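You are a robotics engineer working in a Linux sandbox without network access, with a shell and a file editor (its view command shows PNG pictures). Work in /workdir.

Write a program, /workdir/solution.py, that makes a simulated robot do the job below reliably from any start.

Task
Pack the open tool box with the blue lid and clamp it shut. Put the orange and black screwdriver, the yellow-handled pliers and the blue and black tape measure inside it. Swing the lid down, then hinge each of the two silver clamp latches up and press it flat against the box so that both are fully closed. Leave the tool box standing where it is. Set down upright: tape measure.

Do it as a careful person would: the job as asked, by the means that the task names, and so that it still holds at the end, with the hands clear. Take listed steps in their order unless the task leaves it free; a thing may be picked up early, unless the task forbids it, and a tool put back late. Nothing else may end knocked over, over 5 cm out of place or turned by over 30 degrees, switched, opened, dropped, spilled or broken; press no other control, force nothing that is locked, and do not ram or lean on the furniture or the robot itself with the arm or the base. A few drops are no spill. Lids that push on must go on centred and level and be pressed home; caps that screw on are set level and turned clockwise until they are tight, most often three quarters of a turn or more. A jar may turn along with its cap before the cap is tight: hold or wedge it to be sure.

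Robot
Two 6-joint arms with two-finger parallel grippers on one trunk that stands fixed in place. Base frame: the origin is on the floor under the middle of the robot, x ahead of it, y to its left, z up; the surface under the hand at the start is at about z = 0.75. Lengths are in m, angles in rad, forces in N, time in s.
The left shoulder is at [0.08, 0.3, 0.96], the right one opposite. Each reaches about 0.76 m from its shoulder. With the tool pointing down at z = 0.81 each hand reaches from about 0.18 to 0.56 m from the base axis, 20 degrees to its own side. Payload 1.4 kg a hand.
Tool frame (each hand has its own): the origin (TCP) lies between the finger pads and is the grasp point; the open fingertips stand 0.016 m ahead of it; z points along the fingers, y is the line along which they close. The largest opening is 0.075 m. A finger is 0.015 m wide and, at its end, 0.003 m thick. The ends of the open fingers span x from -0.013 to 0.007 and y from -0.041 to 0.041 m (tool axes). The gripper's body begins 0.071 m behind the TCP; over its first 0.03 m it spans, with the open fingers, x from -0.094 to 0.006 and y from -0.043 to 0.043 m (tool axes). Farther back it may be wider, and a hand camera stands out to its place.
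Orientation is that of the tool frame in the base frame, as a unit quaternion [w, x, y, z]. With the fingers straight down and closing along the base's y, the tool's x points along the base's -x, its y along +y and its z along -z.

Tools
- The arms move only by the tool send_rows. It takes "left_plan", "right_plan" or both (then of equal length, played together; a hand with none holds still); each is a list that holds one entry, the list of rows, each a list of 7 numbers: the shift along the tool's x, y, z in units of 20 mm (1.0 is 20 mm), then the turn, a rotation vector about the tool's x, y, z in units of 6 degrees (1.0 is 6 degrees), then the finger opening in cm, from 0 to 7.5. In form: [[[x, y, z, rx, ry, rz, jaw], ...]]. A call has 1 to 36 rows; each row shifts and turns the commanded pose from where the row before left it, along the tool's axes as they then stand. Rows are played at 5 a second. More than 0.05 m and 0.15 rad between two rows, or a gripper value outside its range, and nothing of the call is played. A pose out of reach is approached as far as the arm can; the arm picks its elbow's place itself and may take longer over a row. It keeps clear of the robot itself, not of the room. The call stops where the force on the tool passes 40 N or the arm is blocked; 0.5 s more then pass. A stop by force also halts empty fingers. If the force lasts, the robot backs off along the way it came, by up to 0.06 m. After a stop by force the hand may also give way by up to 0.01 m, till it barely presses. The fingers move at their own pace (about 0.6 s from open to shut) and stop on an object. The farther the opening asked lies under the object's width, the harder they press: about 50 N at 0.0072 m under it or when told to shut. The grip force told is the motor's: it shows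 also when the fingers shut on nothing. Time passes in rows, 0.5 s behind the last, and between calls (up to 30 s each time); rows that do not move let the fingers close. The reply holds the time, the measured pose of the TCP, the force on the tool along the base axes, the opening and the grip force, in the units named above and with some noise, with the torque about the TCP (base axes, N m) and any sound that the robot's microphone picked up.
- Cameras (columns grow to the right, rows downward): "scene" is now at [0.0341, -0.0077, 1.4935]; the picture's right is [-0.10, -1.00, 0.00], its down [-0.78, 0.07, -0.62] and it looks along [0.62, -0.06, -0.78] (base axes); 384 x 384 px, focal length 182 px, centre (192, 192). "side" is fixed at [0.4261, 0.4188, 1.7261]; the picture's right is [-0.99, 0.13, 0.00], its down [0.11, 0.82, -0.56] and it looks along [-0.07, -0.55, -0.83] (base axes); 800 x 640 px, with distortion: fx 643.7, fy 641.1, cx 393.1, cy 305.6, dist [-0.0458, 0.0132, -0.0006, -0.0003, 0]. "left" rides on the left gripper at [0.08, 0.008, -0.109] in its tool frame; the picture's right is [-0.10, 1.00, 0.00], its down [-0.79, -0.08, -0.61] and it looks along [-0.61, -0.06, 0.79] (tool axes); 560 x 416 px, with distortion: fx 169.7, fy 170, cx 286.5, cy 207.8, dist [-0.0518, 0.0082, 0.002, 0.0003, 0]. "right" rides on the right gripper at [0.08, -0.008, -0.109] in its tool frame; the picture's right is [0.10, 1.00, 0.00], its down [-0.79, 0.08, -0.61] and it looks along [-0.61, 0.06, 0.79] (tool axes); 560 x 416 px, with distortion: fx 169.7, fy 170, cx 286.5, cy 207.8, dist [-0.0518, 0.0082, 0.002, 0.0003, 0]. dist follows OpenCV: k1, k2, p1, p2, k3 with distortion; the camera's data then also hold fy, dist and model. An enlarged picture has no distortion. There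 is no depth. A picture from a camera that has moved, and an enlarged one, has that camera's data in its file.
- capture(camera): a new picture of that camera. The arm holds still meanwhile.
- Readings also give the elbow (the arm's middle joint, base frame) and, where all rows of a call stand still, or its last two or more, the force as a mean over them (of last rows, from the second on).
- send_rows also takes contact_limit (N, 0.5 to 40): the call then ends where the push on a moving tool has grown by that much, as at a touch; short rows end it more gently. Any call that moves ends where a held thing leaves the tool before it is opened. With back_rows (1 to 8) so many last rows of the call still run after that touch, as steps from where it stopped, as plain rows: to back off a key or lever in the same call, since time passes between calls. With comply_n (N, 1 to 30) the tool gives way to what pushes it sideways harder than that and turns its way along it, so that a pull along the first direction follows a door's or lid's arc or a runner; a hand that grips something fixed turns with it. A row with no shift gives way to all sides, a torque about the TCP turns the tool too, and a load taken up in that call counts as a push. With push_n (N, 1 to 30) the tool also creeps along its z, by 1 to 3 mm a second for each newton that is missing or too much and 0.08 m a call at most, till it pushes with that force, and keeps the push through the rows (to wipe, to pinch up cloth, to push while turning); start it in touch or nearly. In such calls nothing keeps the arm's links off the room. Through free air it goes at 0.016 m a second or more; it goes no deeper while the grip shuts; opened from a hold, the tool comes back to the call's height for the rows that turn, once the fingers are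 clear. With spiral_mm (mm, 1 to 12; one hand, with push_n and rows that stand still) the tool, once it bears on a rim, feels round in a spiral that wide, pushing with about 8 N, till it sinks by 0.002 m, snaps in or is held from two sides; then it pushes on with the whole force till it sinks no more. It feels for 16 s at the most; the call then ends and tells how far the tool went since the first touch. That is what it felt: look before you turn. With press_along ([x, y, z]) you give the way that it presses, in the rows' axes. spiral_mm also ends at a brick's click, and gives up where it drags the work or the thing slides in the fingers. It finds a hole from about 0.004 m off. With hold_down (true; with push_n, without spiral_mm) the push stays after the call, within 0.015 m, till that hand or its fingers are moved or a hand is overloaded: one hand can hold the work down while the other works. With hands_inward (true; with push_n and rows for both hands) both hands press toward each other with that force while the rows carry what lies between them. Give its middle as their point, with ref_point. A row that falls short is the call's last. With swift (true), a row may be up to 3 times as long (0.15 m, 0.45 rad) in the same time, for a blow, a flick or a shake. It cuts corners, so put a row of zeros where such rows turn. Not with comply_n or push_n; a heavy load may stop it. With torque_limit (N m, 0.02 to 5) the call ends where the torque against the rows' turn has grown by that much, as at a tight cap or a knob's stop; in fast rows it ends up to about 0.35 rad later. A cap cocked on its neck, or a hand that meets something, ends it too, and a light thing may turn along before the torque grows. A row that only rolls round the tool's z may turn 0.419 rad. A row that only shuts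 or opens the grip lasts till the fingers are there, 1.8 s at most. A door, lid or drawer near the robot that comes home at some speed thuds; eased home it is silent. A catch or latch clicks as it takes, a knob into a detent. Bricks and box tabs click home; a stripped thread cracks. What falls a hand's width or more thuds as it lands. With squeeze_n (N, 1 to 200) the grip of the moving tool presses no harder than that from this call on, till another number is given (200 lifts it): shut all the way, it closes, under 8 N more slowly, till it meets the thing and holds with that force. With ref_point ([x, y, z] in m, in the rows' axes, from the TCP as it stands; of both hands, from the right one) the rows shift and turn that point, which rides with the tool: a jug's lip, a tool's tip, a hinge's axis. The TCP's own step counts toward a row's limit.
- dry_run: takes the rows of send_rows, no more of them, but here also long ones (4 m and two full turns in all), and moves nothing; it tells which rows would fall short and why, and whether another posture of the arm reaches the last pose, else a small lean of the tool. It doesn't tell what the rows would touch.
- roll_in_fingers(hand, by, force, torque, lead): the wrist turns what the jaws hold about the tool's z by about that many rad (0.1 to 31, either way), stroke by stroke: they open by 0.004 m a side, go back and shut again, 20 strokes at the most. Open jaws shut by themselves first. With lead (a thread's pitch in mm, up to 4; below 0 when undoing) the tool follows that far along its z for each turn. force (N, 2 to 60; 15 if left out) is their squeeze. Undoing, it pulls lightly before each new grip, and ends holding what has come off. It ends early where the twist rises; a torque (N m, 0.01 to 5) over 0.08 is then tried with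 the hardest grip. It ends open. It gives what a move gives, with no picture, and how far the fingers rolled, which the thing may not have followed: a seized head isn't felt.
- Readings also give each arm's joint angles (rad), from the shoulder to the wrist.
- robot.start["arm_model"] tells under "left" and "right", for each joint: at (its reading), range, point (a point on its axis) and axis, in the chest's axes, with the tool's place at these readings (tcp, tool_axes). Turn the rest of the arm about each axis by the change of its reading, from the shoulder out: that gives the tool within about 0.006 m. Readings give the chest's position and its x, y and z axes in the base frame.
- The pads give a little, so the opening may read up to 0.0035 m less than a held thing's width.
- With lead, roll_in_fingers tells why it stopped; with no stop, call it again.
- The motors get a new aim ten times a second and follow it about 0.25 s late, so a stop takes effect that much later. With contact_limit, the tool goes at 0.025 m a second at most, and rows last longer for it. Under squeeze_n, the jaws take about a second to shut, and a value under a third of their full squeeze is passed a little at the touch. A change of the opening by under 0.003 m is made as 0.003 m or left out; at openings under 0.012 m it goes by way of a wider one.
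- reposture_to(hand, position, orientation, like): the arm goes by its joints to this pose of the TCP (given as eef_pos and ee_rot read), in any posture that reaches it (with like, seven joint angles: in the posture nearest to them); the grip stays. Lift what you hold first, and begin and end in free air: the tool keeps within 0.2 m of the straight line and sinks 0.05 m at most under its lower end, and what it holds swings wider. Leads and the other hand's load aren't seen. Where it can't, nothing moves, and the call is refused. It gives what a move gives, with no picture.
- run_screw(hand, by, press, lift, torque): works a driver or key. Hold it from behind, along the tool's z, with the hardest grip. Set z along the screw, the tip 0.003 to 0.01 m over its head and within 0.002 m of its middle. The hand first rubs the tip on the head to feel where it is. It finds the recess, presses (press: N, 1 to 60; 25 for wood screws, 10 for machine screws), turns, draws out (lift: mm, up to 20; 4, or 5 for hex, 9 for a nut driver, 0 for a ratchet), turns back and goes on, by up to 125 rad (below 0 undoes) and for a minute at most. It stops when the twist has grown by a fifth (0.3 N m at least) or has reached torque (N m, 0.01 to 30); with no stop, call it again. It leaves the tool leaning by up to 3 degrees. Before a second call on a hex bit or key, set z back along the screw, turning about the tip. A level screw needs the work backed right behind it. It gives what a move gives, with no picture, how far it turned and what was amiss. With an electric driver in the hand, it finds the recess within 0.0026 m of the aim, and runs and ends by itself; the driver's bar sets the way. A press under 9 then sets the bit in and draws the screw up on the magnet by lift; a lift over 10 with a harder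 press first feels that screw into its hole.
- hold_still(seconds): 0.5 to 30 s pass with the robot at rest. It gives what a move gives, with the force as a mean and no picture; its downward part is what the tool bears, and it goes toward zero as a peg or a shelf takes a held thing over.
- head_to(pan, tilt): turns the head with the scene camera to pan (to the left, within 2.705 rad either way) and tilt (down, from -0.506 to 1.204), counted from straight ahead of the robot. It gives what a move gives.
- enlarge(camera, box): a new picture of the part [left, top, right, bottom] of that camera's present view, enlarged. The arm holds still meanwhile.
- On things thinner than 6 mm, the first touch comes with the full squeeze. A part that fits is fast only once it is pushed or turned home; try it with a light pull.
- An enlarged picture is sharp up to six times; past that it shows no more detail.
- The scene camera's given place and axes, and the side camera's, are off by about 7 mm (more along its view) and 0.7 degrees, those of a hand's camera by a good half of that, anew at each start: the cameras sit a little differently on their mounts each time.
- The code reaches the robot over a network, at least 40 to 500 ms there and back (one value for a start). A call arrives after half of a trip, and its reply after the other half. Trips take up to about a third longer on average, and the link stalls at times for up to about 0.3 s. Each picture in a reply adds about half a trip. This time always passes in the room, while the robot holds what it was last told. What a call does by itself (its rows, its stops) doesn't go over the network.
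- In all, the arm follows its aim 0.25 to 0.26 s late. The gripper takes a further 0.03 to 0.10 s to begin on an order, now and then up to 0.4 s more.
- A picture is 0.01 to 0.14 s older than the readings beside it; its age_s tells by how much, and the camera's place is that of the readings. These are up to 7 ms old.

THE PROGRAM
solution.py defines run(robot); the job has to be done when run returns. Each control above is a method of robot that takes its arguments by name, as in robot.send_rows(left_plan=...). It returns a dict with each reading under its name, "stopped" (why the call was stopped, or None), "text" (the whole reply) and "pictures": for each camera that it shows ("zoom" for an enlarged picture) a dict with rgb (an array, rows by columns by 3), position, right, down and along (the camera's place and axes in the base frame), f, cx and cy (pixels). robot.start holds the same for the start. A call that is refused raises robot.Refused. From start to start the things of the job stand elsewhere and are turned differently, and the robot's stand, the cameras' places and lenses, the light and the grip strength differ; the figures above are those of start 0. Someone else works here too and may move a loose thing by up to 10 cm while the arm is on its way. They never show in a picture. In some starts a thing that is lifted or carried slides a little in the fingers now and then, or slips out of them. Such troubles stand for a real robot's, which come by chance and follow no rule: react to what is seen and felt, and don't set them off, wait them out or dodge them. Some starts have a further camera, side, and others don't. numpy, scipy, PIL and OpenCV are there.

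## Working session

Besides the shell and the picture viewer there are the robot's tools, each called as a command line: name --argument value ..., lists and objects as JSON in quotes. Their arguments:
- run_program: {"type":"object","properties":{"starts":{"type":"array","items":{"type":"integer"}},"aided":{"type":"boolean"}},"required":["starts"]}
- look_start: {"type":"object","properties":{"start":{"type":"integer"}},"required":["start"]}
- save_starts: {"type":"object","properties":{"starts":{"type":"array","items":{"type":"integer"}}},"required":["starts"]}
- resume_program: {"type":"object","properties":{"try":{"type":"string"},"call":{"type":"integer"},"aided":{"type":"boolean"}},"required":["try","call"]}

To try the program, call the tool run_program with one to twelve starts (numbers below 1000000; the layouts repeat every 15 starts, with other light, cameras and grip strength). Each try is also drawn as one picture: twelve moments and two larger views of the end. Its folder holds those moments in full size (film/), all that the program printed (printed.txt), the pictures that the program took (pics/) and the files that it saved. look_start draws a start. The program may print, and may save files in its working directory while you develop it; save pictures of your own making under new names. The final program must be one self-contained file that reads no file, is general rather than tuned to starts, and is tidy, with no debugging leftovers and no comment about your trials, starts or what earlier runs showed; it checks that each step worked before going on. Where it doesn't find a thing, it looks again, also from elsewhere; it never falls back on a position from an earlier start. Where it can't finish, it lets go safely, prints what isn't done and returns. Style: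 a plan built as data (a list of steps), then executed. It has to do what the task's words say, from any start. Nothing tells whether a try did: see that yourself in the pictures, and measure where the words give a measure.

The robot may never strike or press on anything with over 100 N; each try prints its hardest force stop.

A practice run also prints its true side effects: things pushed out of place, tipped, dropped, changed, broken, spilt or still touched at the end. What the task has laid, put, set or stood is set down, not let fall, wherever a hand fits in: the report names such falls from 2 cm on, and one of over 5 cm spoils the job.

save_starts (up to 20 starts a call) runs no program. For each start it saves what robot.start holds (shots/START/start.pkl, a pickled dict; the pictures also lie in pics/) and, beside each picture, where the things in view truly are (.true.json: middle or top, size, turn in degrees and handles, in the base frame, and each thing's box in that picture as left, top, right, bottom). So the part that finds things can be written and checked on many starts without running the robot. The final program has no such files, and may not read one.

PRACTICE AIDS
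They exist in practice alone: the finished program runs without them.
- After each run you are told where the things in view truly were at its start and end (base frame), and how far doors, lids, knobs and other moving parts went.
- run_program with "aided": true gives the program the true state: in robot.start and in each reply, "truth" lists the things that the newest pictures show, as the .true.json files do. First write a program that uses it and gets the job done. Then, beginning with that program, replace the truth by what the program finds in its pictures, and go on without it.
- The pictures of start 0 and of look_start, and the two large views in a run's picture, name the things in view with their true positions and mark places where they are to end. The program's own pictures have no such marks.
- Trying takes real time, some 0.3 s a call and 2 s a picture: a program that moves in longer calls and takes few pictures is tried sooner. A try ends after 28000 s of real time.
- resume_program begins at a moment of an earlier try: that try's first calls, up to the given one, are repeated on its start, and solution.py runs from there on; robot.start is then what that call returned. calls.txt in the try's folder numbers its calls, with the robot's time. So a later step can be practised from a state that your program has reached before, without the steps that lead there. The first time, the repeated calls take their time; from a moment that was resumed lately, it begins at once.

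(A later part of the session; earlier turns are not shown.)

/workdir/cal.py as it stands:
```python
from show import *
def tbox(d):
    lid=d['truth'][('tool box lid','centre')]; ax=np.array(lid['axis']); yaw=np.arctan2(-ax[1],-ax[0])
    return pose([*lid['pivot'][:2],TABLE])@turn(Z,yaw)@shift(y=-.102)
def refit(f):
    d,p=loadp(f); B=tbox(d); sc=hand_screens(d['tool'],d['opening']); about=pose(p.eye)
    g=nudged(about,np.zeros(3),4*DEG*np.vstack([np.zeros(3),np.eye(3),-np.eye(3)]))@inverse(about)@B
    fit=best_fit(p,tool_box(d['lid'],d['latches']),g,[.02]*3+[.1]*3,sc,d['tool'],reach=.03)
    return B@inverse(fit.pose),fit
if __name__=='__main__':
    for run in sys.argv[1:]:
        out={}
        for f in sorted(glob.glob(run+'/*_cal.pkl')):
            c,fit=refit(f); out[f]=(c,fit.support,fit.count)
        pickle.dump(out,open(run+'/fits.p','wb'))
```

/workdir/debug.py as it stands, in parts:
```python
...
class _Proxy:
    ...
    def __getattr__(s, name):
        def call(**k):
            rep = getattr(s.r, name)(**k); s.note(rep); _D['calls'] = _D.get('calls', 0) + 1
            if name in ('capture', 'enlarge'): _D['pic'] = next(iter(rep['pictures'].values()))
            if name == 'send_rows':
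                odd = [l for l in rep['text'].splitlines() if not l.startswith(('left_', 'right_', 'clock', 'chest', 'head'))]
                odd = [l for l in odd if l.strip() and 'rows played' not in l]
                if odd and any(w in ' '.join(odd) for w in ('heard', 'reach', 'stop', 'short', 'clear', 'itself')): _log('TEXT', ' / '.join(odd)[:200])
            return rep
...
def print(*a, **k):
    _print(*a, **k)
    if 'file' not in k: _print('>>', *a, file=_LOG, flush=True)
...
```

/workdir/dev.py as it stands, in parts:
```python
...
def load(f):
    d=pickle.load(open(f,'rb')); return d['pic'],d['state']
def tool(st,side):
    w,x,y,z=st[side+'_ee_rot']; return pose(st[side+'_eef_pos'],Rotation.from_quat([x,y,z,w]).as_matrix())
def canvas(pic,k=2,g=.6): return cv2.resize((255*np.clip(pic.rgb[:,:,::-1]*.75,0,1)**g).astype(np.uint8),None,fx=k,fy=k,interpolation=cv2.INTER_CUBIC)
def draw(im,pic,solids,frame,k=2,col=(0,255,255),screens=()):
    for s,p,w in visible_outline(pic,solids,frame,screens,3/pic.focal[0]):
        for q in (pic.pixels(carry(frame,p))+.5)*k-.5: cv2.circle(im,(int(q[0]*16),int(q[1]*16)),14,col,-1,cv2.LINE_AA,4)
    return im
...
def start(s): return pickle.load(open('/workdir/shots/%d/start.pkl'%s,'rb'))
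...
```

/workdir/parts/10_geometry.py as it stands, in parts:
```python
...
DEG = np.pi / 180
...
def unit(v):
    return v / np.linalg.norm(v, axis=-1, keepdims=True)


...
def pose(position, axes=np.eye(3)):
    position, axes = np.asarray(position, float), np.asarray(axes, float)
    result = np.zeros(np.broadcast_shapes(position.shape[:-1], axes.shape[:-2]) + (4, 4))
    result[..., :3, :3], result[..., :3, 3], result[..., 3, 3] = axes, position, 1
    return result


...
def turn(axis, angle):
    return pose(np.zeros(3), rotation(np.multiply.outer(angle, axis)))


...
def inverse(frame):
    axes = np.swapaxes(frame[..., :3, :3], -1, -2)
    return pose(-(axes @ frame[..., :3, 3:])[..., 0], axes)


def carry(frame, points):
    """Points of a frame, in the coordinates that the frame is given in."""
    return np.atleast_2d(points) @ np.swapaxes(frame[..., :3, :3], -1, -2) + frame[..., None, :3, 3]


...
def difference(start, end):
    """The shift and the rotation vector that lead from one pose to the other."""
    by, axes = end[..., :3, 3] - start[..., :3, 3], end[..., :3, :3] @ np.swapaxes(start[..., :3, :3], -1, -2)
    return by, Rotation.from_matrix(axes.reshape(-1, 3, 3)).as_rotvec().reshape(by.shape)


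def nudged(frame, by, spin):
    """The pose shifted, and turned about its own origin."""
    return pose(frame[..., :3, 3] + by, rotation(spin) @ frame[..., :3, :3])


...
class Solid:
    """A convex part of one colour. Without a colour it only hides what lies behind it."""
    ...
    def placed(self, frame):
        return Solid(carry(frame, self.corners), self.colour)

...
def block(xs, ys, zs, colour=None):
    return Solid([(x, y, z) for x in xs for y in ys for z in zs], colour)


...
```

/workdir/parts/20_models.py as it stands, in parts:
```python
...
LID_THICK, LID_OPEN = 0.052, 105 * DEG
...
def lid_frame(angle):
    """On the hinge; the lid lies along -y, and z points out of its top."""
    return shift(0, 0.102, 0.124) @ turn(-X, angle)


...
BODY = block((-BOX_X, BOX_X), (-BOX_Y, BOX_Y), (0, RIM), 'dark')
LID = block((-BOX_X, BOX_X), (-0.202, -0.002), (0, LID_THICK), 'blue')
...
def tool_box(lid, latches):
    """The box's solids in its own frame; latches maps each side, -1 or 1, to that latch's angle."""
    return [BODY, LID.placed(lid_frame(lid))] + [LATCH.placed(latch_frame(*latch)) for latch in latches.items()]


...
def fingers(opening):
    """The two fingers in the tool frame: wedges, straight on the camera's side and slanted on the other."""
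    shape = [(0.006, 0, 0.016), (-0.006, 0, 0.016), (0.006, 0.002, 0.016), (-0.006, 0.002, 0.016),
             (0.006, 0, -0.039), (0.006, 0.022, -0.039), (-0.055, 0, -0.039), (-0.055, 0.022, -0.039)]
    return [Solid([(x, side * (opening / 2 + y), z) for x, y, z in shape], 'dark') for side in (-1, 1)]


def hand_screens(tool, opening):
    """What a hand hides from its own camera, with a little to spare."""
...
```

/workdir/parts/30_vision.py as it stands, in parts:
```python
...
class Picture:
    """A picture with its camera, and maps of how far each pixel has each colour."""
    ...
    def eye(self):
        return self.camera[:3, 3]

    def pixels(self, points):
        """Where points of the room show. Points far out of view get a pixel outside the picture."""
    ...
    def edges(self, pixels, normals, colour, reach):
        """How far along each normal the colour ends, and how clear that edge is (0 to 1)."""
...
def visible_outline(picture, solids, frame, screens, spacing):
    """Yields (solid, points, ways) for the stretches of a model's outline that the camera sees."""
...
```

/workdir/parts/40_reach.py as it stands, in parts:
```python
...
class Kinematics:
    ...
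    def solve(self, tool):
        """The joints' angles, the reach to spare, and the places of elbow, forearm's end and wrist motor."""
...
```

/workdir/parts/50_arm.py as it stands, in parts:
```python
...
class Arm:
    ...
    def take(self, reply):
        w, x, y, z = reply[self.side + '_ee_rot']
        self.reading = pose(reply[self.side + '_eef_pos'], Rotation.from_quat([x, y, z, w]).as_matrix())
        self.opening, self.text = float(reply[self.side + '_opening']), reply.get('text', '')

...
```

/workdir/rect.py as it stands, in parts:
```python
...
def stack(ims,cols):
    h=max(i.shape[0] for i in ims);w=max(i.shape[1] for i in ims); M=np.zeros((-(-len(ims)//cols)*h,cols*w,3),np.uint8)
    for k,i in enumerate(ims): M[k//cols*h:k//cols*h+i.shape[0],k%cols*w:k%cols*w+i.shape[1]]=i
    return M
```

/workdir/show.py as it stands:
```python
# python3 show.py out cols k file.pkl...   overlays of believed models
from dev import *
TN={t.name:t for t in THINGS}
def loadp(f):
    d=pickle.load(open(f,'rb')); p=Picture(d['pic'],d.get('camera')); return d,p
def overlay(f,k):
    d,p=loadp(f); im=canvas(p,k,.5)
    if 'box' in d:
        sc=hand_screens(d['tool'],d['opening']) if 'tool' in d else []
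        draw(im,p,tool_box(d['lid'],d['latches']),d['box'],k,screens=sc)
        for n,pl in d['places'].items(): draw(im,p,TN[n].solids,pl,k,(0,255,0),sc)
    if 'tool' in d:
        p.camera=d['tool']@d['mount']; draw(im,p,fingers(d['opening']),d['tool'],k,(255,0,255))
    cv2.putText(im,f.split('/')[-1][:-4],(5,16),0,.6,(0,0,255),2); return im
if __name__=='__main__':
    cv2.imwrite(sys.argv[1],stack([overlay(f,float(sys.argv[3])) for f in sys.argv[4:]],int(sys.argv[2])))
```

View /workdir/v/a.png

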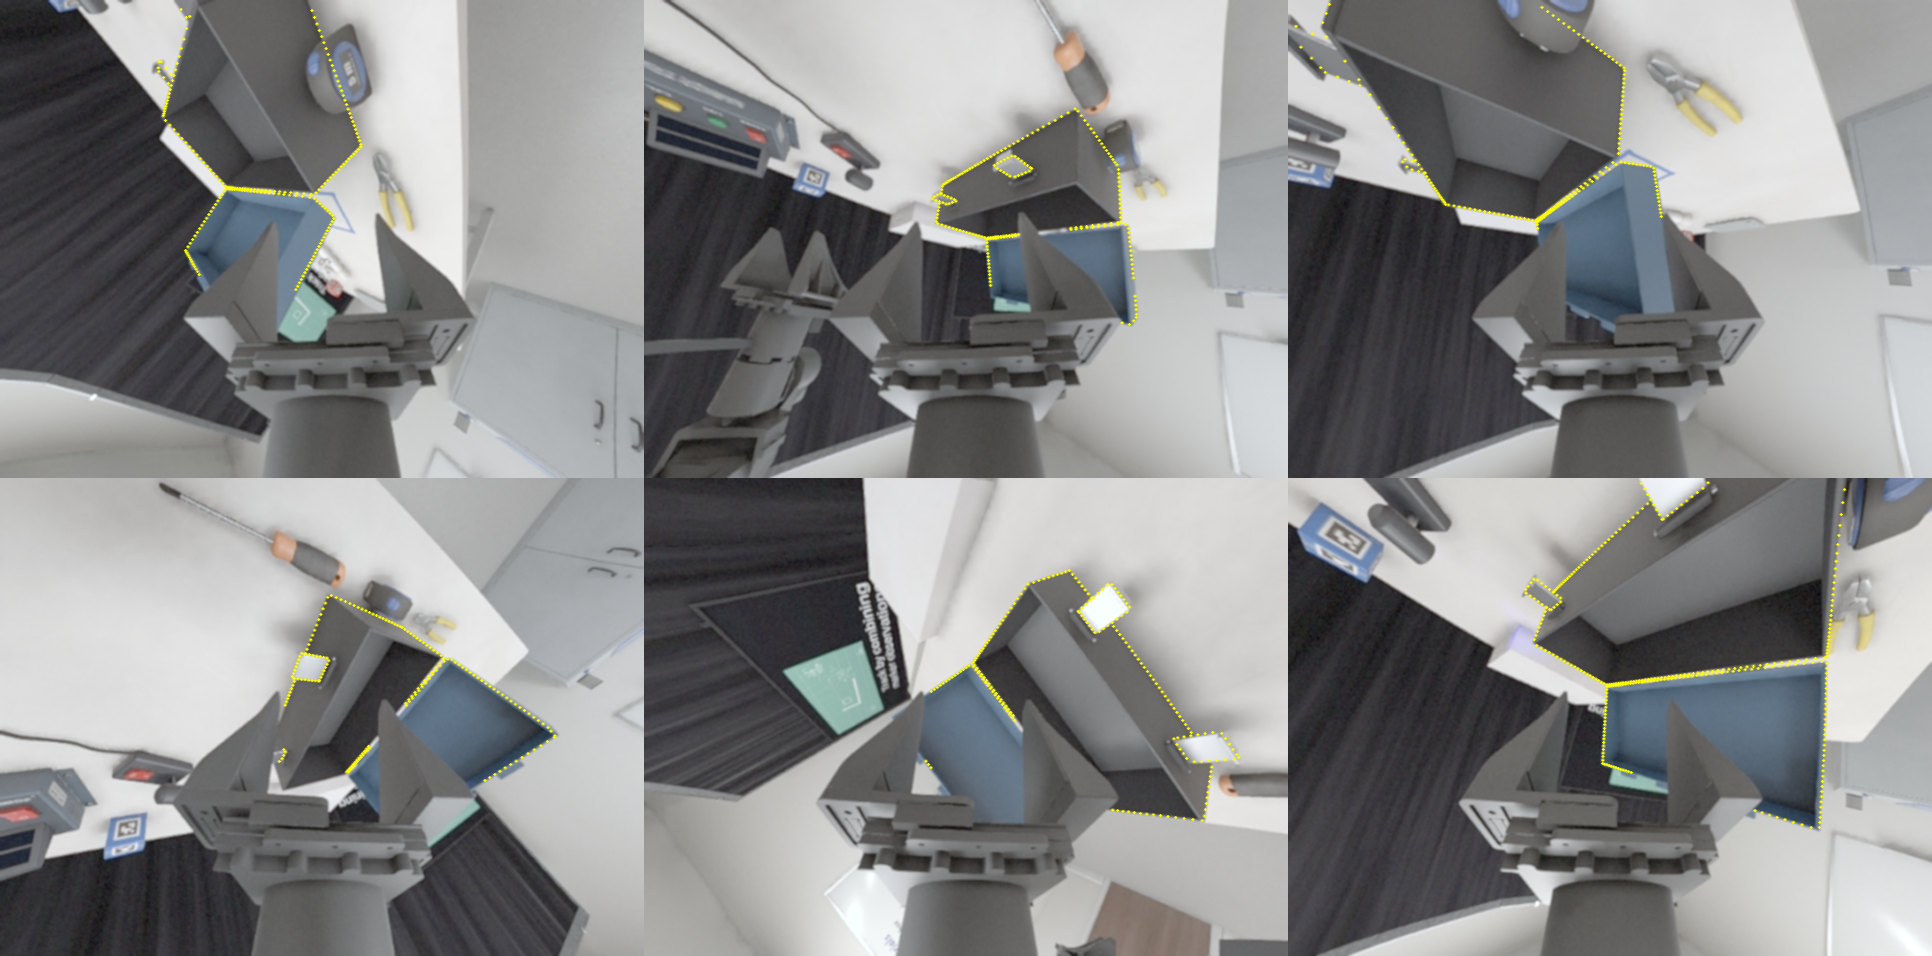

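```bash
cd /workdir; cat > t3.py <<'EOF'
from cal import *
def chain(model,q):
    T=np.eye(4); P=[];A=[]
    for j in range(7):
        p=np.array(model['point'][j])+[0,0,.96]; a=np.array(model['axis'][j])
        P.append(carry(T,p)[0]); A.append(T[:3,:3]@a)
        T=T@pose(p)@turn(a,q[j]-model['at'][j])@pose(-p)
    k=[0,1,3,4,5,6]; return np.array(P)[k],np.array(A)[k]
def data(run,side,name='fits.p'):
    F=pickle.load(open(run+'/'+name,'rb')); R=[]
    for f,(c,s,n) in F.items():
        d=pickle.load(open(f,'rb'))
        if d['side']!=side or s<.5: continue
        T=d['tool']; by,sp=difference(T,c@T); P,A=chain(d['model'],d['q']); t=T[:3,3]
        J=np.c_[np.cross(A,t-P),A].T; Rm=T[:3,:3]; cam=(T@d['mount'])[:3,3]
        M=np.zeros((6,6)); M[:3,:3]=Rm; M[3:,3:]=Rm; M[:3,3:]=np.cross(Rm.T,t-cam).T
        ms=[(P[2]+P[1])/2,(P[2]+P[3])/2,P[4],carry(T,[-.03,0,-.1])[0]]; w=[1,1,.5,.7]; fr=[1,2,3,5]
        tau=np.array([sum(wi*9.8*A[j]@np.cross(m-P[j],-Z) for m,wi,k in zip(ms,w,fr) if j<=k) for j in range(6)])
        dq=(np.array(d['q'])-d['q0'])[[0,1,3,4,5,6]]
        R.append(dict(y=np.r_[by,sp],J=J,M=M,tau=tau,dq=dq,f=f))
    return R
W=np.array([1/.002]*3+[1/.006]*3)
if __name__=='__main__':
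  for run in sorted(glob.glob('runs/017_*')):
    for side in('left','right'):
        R=data(run,side,*sys.argv[1:]); y=np.concatenate([r['y']*W for r in R]); print(run[-6:],side,len(R),'raw rms',np.sqrt((np.array([r['y'] for r in R])**2).mean(0))*([1e3]*3+[1/DEG]*3))
        for nm,fn,pr in(('off',lambda r:[r['J']],[.05]*6),('+mount',lambda r:[r['J'],r['M']],[.05]*6+[.004]*3+[.007]*3),
                     ('+flex',lambda r:[r['J'],r['M'],r['J']*r['tau']],[.05]*6+[.004]*3+[.007]*3+[.01]*6),
                     ('+sgn',lambda r:[r['J'],r['M'],r['J']*r['tau'],r['J']*np.tanh(r['tau']/.05),r['J']*np.sign(r['dq'])],[.05]*6+[.004]*3+[.007]*3+[.01]*18)):
            A=np.vstack([np.hstack(fn(r))*W[:,None] for r in R]); w=np.ones(len(y))
            for it in range(5):
                x=np.linalg.solve(A.T*w@A+np.diag(1/np.array(pr)**2),A.T@(w*y)); e=(y-A@x).reshape(-1,6); w=np.repeat(1/(1+(e**2).mean(1)/2),6)
            e=e/W*([1e3]*3+[1/DEG]*3); print('  %6s'%nm,'med',(1.48*np.median(abs(e),0)).round(1),'max',abs(e).max(0).round(0),'dq',(x[:6]/DEG).round(1),(x[6:9]*1e3).round(1),(x[9:]/DEG).round(1) if nm in('+mount','+flex') else (x[18:]/DEG).round(1))
EOF
python3 t3.py | sed 's/  */ /g'
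```

```text
start0 left 32 raw rms [ 6.7924 9.7989 11.4673 4.5521 1.2891 1.7464]
 off med [4.5 3. 6.4 0.8 0.9 0.4] max [14. 8. 30. 3. 3. 1.] dq [-0.4 1.1 -0.3 2.1 1.1 -3.3] [] []
 +mount med [4.4 3.4 6.4 0.8 0.9 0.6] max [14. 9. 30. 3. 3. 2.] dq [-0.3 1. -0.4 2.4 1.1 -3.1] [-0.4 0.7 1.1] [-0. -0.2 0. ]
 +flex med [4.5 3.6 6. 0.7 0.9 0.6] max [14. 9. 30. 2. 3. 1.] dq [-0.3 1. -0.7 1.9 1.1 -3.1] [-0.3 0.5 1.2] [ 0.1 -0.2 0. 0. 0. 0. 0.7 -0.2 0.5]
 +sgn med [4.3 3. 5.9 0.7 0.8 0.4] max [14. 9. 31. 2. 4. 1.] dq [-0.3 0.9 -0.4 2. 1.2 -3.1] [-0.1 0.7 1. ] [ 0. 0. -0. 0.1 0. 0.3 -0.1 -0. 0.1 0. 0.1 -0.1]
start0 right 32 raw rms [7.31 5.8678 6.2188 0.9909 2.9872 0.7269]
 off med [5.4 7.3 3.7 0.7 0.7 0.2] max [ 9. 13. 16. 3. 3. 1.] dq [ 0.2 -3.2 1.4 -0.7 0.8 -0.8] [] []
 +mount med [3.4 3.1 3. 0.6 0.5 0.3] max [7. 8. 8. 2. 2. 1.] dq [ 0.5 -1.4 1.3 -2.1 1. -0.6] [ 7. -0.1 -8.1] [-0.2 -0.8 -0. ]
 +flex med [2.6 2.6 1.9 0.5 0.4 0.2] max [7. 9. 6. 2. 2. 1.] dq [ 0.4 -2.4 1.7 -2.2 0.9 -0.6] [ 5.9 -0.2 -8.5] [-0. -0.6 -0. 0. 0.2 0. -0. -0.7 -0. ]
 +sgn med [2.7 2.8 1.8 0.4 0.4 0.3] max [9. 8. 6. 2. 2. 1.] dq [ 0.5 -2.7 2.8 -2.5 1. -0.6] [ 5.7 -0.3 -9.4] [ 0. 0.5 0.1 -0.1 -0.1 -0.1 -0. 0.1 0.1 0. 0.1 -0.1]
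start1 left 32 raw rms [ 5.9763 13.6811 14.0179 2.8271 3.3969 0.7495]
 off med [4.8 6.4 3.5 0.9 0.9 0.7] max [13. 12. 13. 2. 2. 1.] dq [-1.5 1.9 -1. 3.3 -1. -1.5] [] []
 +mount med [3.9 4.8 2.1 0.7 0.8 0.6] max [11. 14. 13. 1. 2. 1.] dq [-0.7 1.4 -0.9 3.7 -0.5 -0.9] [-2.6 7. 3.3] [ 0.1 0.2 -0.1]
 +flex med [4. 4.9 2.2 0.7 0.8 0.6] max [11. 15. 13. 1. 2. 1.] dq [-0.7 1.2 -1.3 3.7 -0.4 -0.9] [-2.7 7.1 3.5] [ 0.1 0.2 -0.1 0. 0. 0.1 0. -0. -0.1]
 +sgn med [4.8 3.9 2.3 0.7 0.7 0.5] max [10. 13. 13. 1. 2. 2.] dq [-0.7 1.1 -1.3 3.5 -0.4 -0.9] [-2.4 7. 3. ] [ 0. 0. -0.1 0.1 0.1 -0.2 -0.2 -0.1 -0. -0. 0.2 -0.1]
start1 right 32 raw rms [3.0379 4.3594 4.7181 1.8654 0.705 1.3611]
 off med [2. 2.2 1.4 0.4 0.4 0.3] max [5. 6. 4. 1. 1. 1.] dq [ 0.2 -0.4 1.1 -0.3 0.9 -1.9] [] []
 +mount med [1.6 1.7 1.5 0.5 0.4 0.4] max [4. 5. 4. 1. 1. 1.] dq [ 0.2 -0.1 0.3 0.4 0.9 -1.8] [ 2.5 -1.2 1.7] [-0.1 -0.3 -0. ]
 +flex med [2.2 1.8 1.3 0.5 0.3 0.4] max [4. 5. 4. 1. 1. 1.] dq [ 0.2 -0.1 0.4 0.2 0.9 -1.9] [ 2.5 -1.2 1.4] [-0.1 -0.3 -0. 0. 0. -0. 0.2 -0.7 0.5]
 +sgn med [2.2 1.8 1.3 0.5 0.3 0.2] max [4. 5. 4. 1. 1. 1.] dq [ 0.2 0.1 0.5 0.2 0.9 -1.8] [ 2.7 -1.3 1.2] [ 0. -0.1 0. 0. -0.1 0.4 -0. 0. 0. 0. 0. -0. ]
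start7 left 32 raw rms [3.0183 4.5839 3.8159 1.2382 0.8113 1.5729]
 off med [4.1 4.4 3.3 0.7 0.9 0.3] max [7. 9. 4. 1. 1. 1.] dq [-0.1 0. 0.3 0.2 -0.3 -1.9] [] []
 +mount med [2.4 1.8 2.6 0.7 0.6 0.3] max [6. 4. 6. 1. 1. 1.] dq [-0.1 -0.1 0.9 -0.1 -0.4 -1.8] [-3.8 -0.2 -1.7] [ 0.1 -0.3 0. ]
 +flex med [2.3 1.8 2.3 0.7 0.5 0.3] max [6. 5. 6. 1. 1. 1.] dq [-0. -0.5 -0.8 0.1 -0.4 -1.8] [-4. -0.2 -1. ] [ 0.1 -0.3 0. 0. 0. 0.3 -0.2 0.2 0.4]
 +sgn med [2.6 1.6 2. 0.7 0.6 0.3] max [6. 5. 5. 1. 1. 0.] dq [ 0. -0.7 -0.6 0.2 -0.3 -1.7] [-3.9 -0.1 -0.6] [ 0. -0. -0. 0. 0.1 0.3 -0.1 -0. 0.1 0.1 -0. 0. ]
start7 right 32 raw rms [6.6169 4.4234 5.5178 3.6326 2.7232 5.0451]
 off med [5.5 4.8 3.3 0.6 0.7 0.5] max [11. 11. 7. 1. 2. 1.] dq [ 0.9 -1.3 0.7 -0.2 0.5 -5.9] [] []
 +mount med [5.1 3.2 1.8 0.4 0.7 0.4] max [9. 9. 6. 1. 1. 1.] dq [ 0.5 -0.2 0.9 -1.4 0.4 -6.1] [ 1.9 3.1 -8.3] [-0.1 -0.2 -0.2]
 +flex med [5.2 3.1 1.9 0.5 0.6 0.4] max [9. 9. 6. 1. 1. 1.] dq [ 0.5 -0.5 1. -1.3 0.3 -6.1] [ 1.7 3.1 -8.8] [-0.1 -0.2 -0.2 0. 0. 0. -0.3 -0.7 0.3]
 +sgn med [5.1 3.3 1.9 0.5 0.6 0.4] max [9. 9. 6. 1. 1. 1.] dq [ 0.5 -0.4 1.3 -1.3 0.3 -6.2] [ 1.7 3.1 -9. ] [ 0. -0. 0.1 -0.1 -0.2 0.1 -0. -0.1 -0. 0. -0. -0.2]
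```

```bash
cd /workdir; cat > bundle.py <<'EOF'
from cal import *
def fk(model,q):
    T=np.eye(4)
    for j in range(7):
        p=np.array(model['point'][j])+[0,0,.96]; T=T@pose(p)@turn(np.array(model['axis'][j]),q[j]-model['at'][j])@pose(-p)
    return T
def cam(d,x):
    q=np.array(d['q']); dq=np.insert(x[:6],2,0); T=fk(d['model'],q+dq)@inverse(fk(d['model'],q))@d['tool']
    return T,nudged(np.eye(4),x[6:9],np.zeros(3)),T@nudged(d['mount'],x[6:9],x[9:12])
PARTS=[(np.eye(4),BODY),(lid_frame(LID_OPEN),LID)]
def matches(d,p,x,span,dims):
    T,_,p.camera=cam(d,x); B=tbox(d); sol=[];
    for k,(fr,s) in enumerate(PARTS):
        lo,hi=s.corners.min(0)-dims[6*k:6*k+3],s.corners.max(0)+dims[6*k+3:6*k+6]; sol.append(block(*zip(lo,hi),s.colour).placed(fr)); sol[-1].k=k; sol[-1].lohi=lo,hi
    sol+=[Solid(l.corners) for l in tool_box(0,d['latches'])[2:]]
    sc=hand_screens(T,.075)+[s.placed(pl) for n,pl in d['places'].items() for s in TN[n].solids]; out=[]
    for s,pts,ways in visible_outline(p,sol,B,sc,.02):
        px=p.pixels(carry(B,pts)); al=unit(p.pixels(carry(B,pts+1e-5*ways))-px); nr=al[:,::-1]*[-1,1]
        off,cl=p.edges(px,nr,s.colour,span); fr=PARTS[s.k][0]; loc=carry(inverse(fr),pts); D=np.zeros((len(pts),len(dims)))
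        for j in range(6):
            at=np.abs(loc[:,j%3]-s.lohi[j//3][j%3])<1e-6; dirn=(B@fr)[:3,j%3]*(2*(j//3)-1)
            D[:,6*s.k+j]=at*np.sum((p.pixels(carry(B,pts)+1e-5*dirn)-px)*nr,1)/1e-5
        D[:,12+s.k]=1
        out.append((carry(B,pts),nr,px,off-dims[12+s.k],cl,D))
    return [np.concatenate(a) for a in zip(*out)]
if __name__=='__main__':
    import t3
    sets=[]
    for run in sorted(glob.glob('runs/017_*')):
        for side in('left','right'):
            R=t3.data(run,side); A=np.vstack([np.hstack([r['J']])*t3.W[:,None] for r in R]); y=np.concatenate([r['y']*t3.W for r in R])
            sets.append(dict(n=run[-6:]+side,x=np.r_[np.linalg.lstsq(A,y)[0],np.zeros(6)],pics=[loadp(r['f']) for r in R]))
    dims=np.zeros(14); pr=np.r_[[.05]*6,[.004]*3,[.01]*3]
    for span in(10,6,4,3,3,3):
        N=12*len(sets)+14; H=np.zeros((N,N)); g=np.zeros(N)
        for i,S in enumerate(sets):
            S['e']=[];S['own']=[]
            for d,p in S['pics']:
                pts,nr,px,off,cl,D=matches(d,p,S['x'],span,dims); J=[]
                for j in range(12):
                    p.camera=cam(d,S['x']+1e-5*np.eye(12)[j])[2]; J.append(np.sum((p.pixels(pts)-px)*nr,1)/1e-5)
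                J=np.array(J).T; A=np.c_[J,D]; w=cl/(1+(off/(span/3))**2)**2*(abs(J).max(1)<1e4); ix=np.r_[12*i:12*i+12,N-14:N]
                H[np.ix_(ix,ix)]+=A.T*w@A; g[ix]+=A.T@(w*off); S['e'].append(off[cl>.4])
                S['own'].append(np.linalg.solve(J[:,:6].T*w@J[:,:6]/4+np.eye(6)/.005**2,J[:,:6].T@(w*off)/4))
        P=np.r_[np.tile(pr,len(sets)),[.002]*12,[.5]*2]; x=np.r_[np.concatenate([S['x'] for S in sets]),dims]
        x=x+np.linalg.solve(H/10+np.diag(1/P**2),g/10-x/P**2); dims=x[-14:]
        for i,S in enumerate(sets): S['x']=x[12*i:12*i+12]
    print('dims',(dims[:12]*1e3).round(1),dims[12:])
    for S in sets: print(S['n'],'px %.2f'%(1.48*np.median(abs(np.concatenate(S['e'])))),'dq',(S['x'][:6]/DEG).round(1),'mount',(S['x'][6:9]*1e3).round(1),(S['x'][9:]/DEG).round(1),'own rms',(np.std(S['own'],0)/DEG).round(2))
    pickle.dump({S['n']:S['x'] for S in sets},open('v/bundle.p','wb'))
EOF
time python3 bundle.py
```

```text
dims [ 2.2  2.3  2.1 -0.2 -1.6 -2.3  1.7 -0.7  0.6 -0.2  1.4  2.7] [-0.5811 -0.5586]
start0left px 0.82 dq [-0.3  1.5 -1.   2.9  0.9 -2.4] mount [0.4 1.5 0.6] [ 0.1 -0.2  0. ] own rms [0.04 0.04 0.03 0.04 0.03 0.04]
start0right px 1.17 dq [ 0.6 -0.6  0.3 -1.2  1.2 -1. ] mount [ 4.1  0.6 -8.1] [-0.1 -0.5 -0.1] own rms [0.05 0.08 0.05 0.05 0.04 0.05]
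start1left px 1.10 dq [-0.6  2.1 -1.6  4.2 -0.4 -0.3] mount [1.1 4.4 1.3] [-0.  -0.2 -0.2] own rms [0.07 0.04 0.04 0.04 0.05 0.06]
start1right px 0.51 dq [ 0.4 -0.  -0.1  1.   0.9 -1.8] mount [ 1.  -1.5  3.4] [-0.1  0.1  0. ] own rms [0.04 0.04 0.02 0.04 0.04 0.07]
start7left px 0.70 dq [-0.1  0.3  0.3  0.5 -0.6 -1.3] mount [-4.5 -0.2 -2.9] [ 0.2 -0.2  0. ] own rms [0.05 0.05 0.02 0.03 0.04 0.04]
start7right px 0.65 dq [ 0.2  0.5 -0.5 -0.3 -0.1 -6.5] mount [ 3.4  2.2 -7. ] [-0.1 -0.2 -0.4] own rms [0.05 0.03 0.02 0.03 0.03 0.04]
real	0m30.655s
user	0m29.100s
sys	0m1.734s
```

```bash
cd /workdir
cat > t2.py <<'EOF'
from cal import *
X_=pickle.load(open('v/bundle.p','rb')); ims=[]
for run in sorted(glob.glob('runs/017_*')):
    for f in sorted(glob.glob(run+'/*_fing.pkl')):
        d,p=loadp(f); x=X_[run[-6:]+d['side']]
        if d['opening']<.06: continue
        p.camera=nudged(d['mount'],x[6:9],x[9:]); im=canvas(p,.8,.5); ims.append(draw(im,p,fingers(d['opening']),np.eye(4),.8,(255,0,255))); print(p.size,p.focal,d['opening'])
cv2.imwrite('v/a.png',stack(ims,3))
EOF
python3 t2.py | tail -1
```

```text
[560 414] [575.4 575.4] 0.075
```

View /workdir/v/a.png

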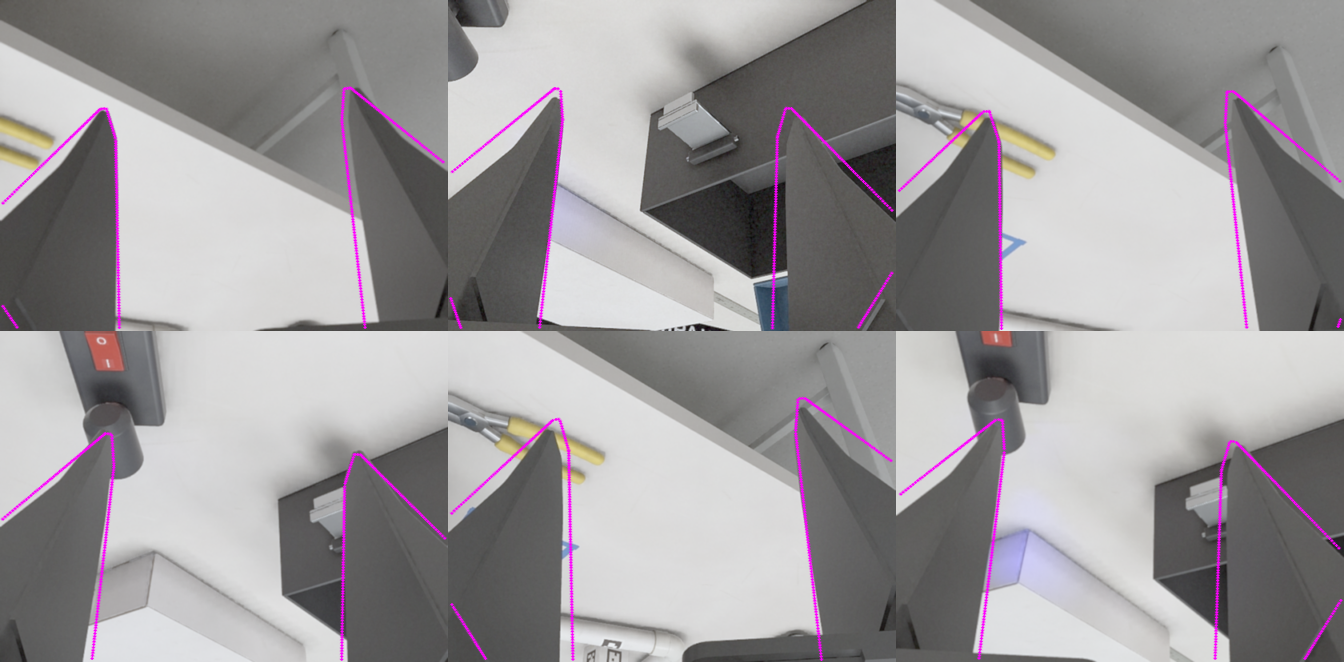

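```bash
cd /workdir; cat > t2.py <<'EOF'
from cal import *
from scipy.optimize import least_squares
# sections: z, x front, x back, thickness front, thickness back
def shape(s,opening):
    secs=[(s[0],s[1],s[2],s[3],s[3]),(s[4],s[5],s[6],s[7],s[7]),(-.03,s[8],s[9],s[10],s[10])]
    return [Solid([(x,side*(opening/2+s[11]+y),z) for z,a,b,t,tb in pair for x,y in((a,0),(b,0),(a,t),(b,tb))],'dark') for side in(-1,1) for pair in(secs[:2],secs[1:])]
s0=np.array([.016,.005,-.006,.002,.0,.006,-.02,.005,.006,-.047,.017,0])
pics=[]
for run in sorted(glob.glob('runs/017_*')):
    for f in sorted(glob.glob(run+'/*_fing.pkl')):
        d,p=loadp(f); pics.append([run+d['side'],d['mount'],d['opening'],p])
for k in range(2,22):
    st=start(k)
    for side in('left','right'):
        p=Picture(st['pictures'][side]); pics.append([str(k)+side,inverse(tool(st,side))@p.camera,st[side+'_opening'],p])
keys=sorted({p[0] for p in pics}); M={k:np.zeros(6) for k in keys}; s=s0.copy()
def pts(sol,p):
    out=[]
    for so,q,w in visible_outline(p,sol,np.eye(4),[],.012):
        k=q[:,2]>-.029; q,w=q[k],w[k]
        if len(q): out.append((q,w,np.full(len(q),sol.index(so))))
    return [np.concatenate(a) for a in zip(*out)]
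def signed(sol,idx,p,px):
    # signed pixel distance of px to the outline of each solid
    r=np.zeros(len(px))
    for i in set(idx):
        c=p.pixels(sol[i].corners); e=ConvexHull(c).equations; r[idx==i]=(px[idx==i]@e[:,:2].T+e[:,2]).max(1)
    return r
for it,span in enumerate((7,6,5,4,3,2,1.5,1.5,1.5)):
    n=12+6*len(keys); H=np.zeros((n,n)); g=np.zeros(n); E=[]
    for key,m,op,p in pics:
        zf=p.focal[0]/170; p.camera=nudged(m,*np.split(M[key],2)); sol=shape(s,op); q,w,idx=pts(sol,p)
        px=p.pixels(q); nr=unit(p.pixels(q+1e-5*w)-px)[:,::-1]*[-1,1]; off,cl=p.edges(px,nr,'dark',max(3,int(span*zf))); goal=px+off[:,None]*nr
        r=signed(sol,idx,p,goal); J=[(signed(shape(s+1e-4*e,op),idx,p,goal)-r)/1e-4 for e in np.eye(12)]
        for e in np.eye(6):
            p.camera=nudged(m,*np.split(M[key]+1e-4*e,2)); J.append((signed(sol,idx,p,goal)-r)/1e-4)
        J=np.array(J).T; sg=max(1,span*zf/3); wt=cl/(1+(r/sg)**2)**2/sg**2; i=keys.index(key); ix=np.r_[:12,12+6*i:18+6*i]
        H[np.ix_(ix,ix)]+=J.T*wt@J; g[ix]-=J.T@(wt*r); E.append(np.median(abs(r[cl>.4])) if (cl>.4).any() else np.nan)
    P=np.r_[.001,[.003]*3,.005,[.003]*6,.0005,np.tile([.003,.003,.004,.005,.005,.005],len(keys))]; x=np.r_[s-s0,np.concatenate([M[k] for k in keys])]
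    x+=np.linalg.solve(H+np.diag(1/P**2),g-x/P**2); s=s0+x[:12]; M=dict(zip(keys,x[12:].reshape(-1,6)))
print((s*1e3).round(1)); print(np.round(E,1)); A=np.array(list(M.values())); print('mean',A.mean(0)*1e3,'std',A.std(0)*1e3)
for k in keys[-6:]: print(k,(M[k]*1e3).round(1))
ims=[]
for key,m,op,p in pics[:12:2]:
    p.camera=nudged(m,*np.split(M[key],2)); ims.append(draw(canvas(p,.8,.5),p,shape(s,op),np.eye(4),.8,(255,0,255)))
cv2.imwrite('v/a.png',stack(ims,3))
EOF
time python3 t2.py
```

```text
[ 16.1   4.8  -5.3   2.8   4.6   3.3 -16.9   5.2   6.7 -38.   12.5   0.4]
[0.5 0.6 0.3 0.7 0.4 0.6 0.3 0.8 0.5 0.6 0.4 0.8 0.1 0.2 0.2 0.1 0.2 0.1 0.2 0.1 0.2 0.1 0.2 0.1 0.1 0.2 0.2 0.1 0.3 0.1 0.2 0.1 0.2 0.1 0.3 0.2 0.2 0.1 0.2 0.2 0.2 0.1 0.2 0.1 0.2 0.2 0.1 0.1 0.3
 0.2 0.2 2.1]
mean [-0.1264  0.2606  0.1822 -1.3354 -0.0319  0.7435] std [3.1408 2.3554 3.1784 2.5714 1.06   1.8207]
runs/017_start0left [-1.3 -0.4  1.6 -4.8 -0.8  2.8]
runs/017_start0right [ 2.2 -0.6 -3.5  1.  -0.6 -1.2]
runs/017_start1left [ 1.6  3.   1.4 -4.4  1.1  1.1]
runs/017_start1right [-0.5 -0.7  1.6  1.9  1.4 -0.7]
runs/017_start7left [-4.1  0.7 -0.4 -2.9 -1.5  2.4]
runs/017_start7right [ 1.2  2.2 -3.  -1.1 -0.5  0.2]
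real	0m10.886s
user	0m10.641s
sys	0m0.397s
```

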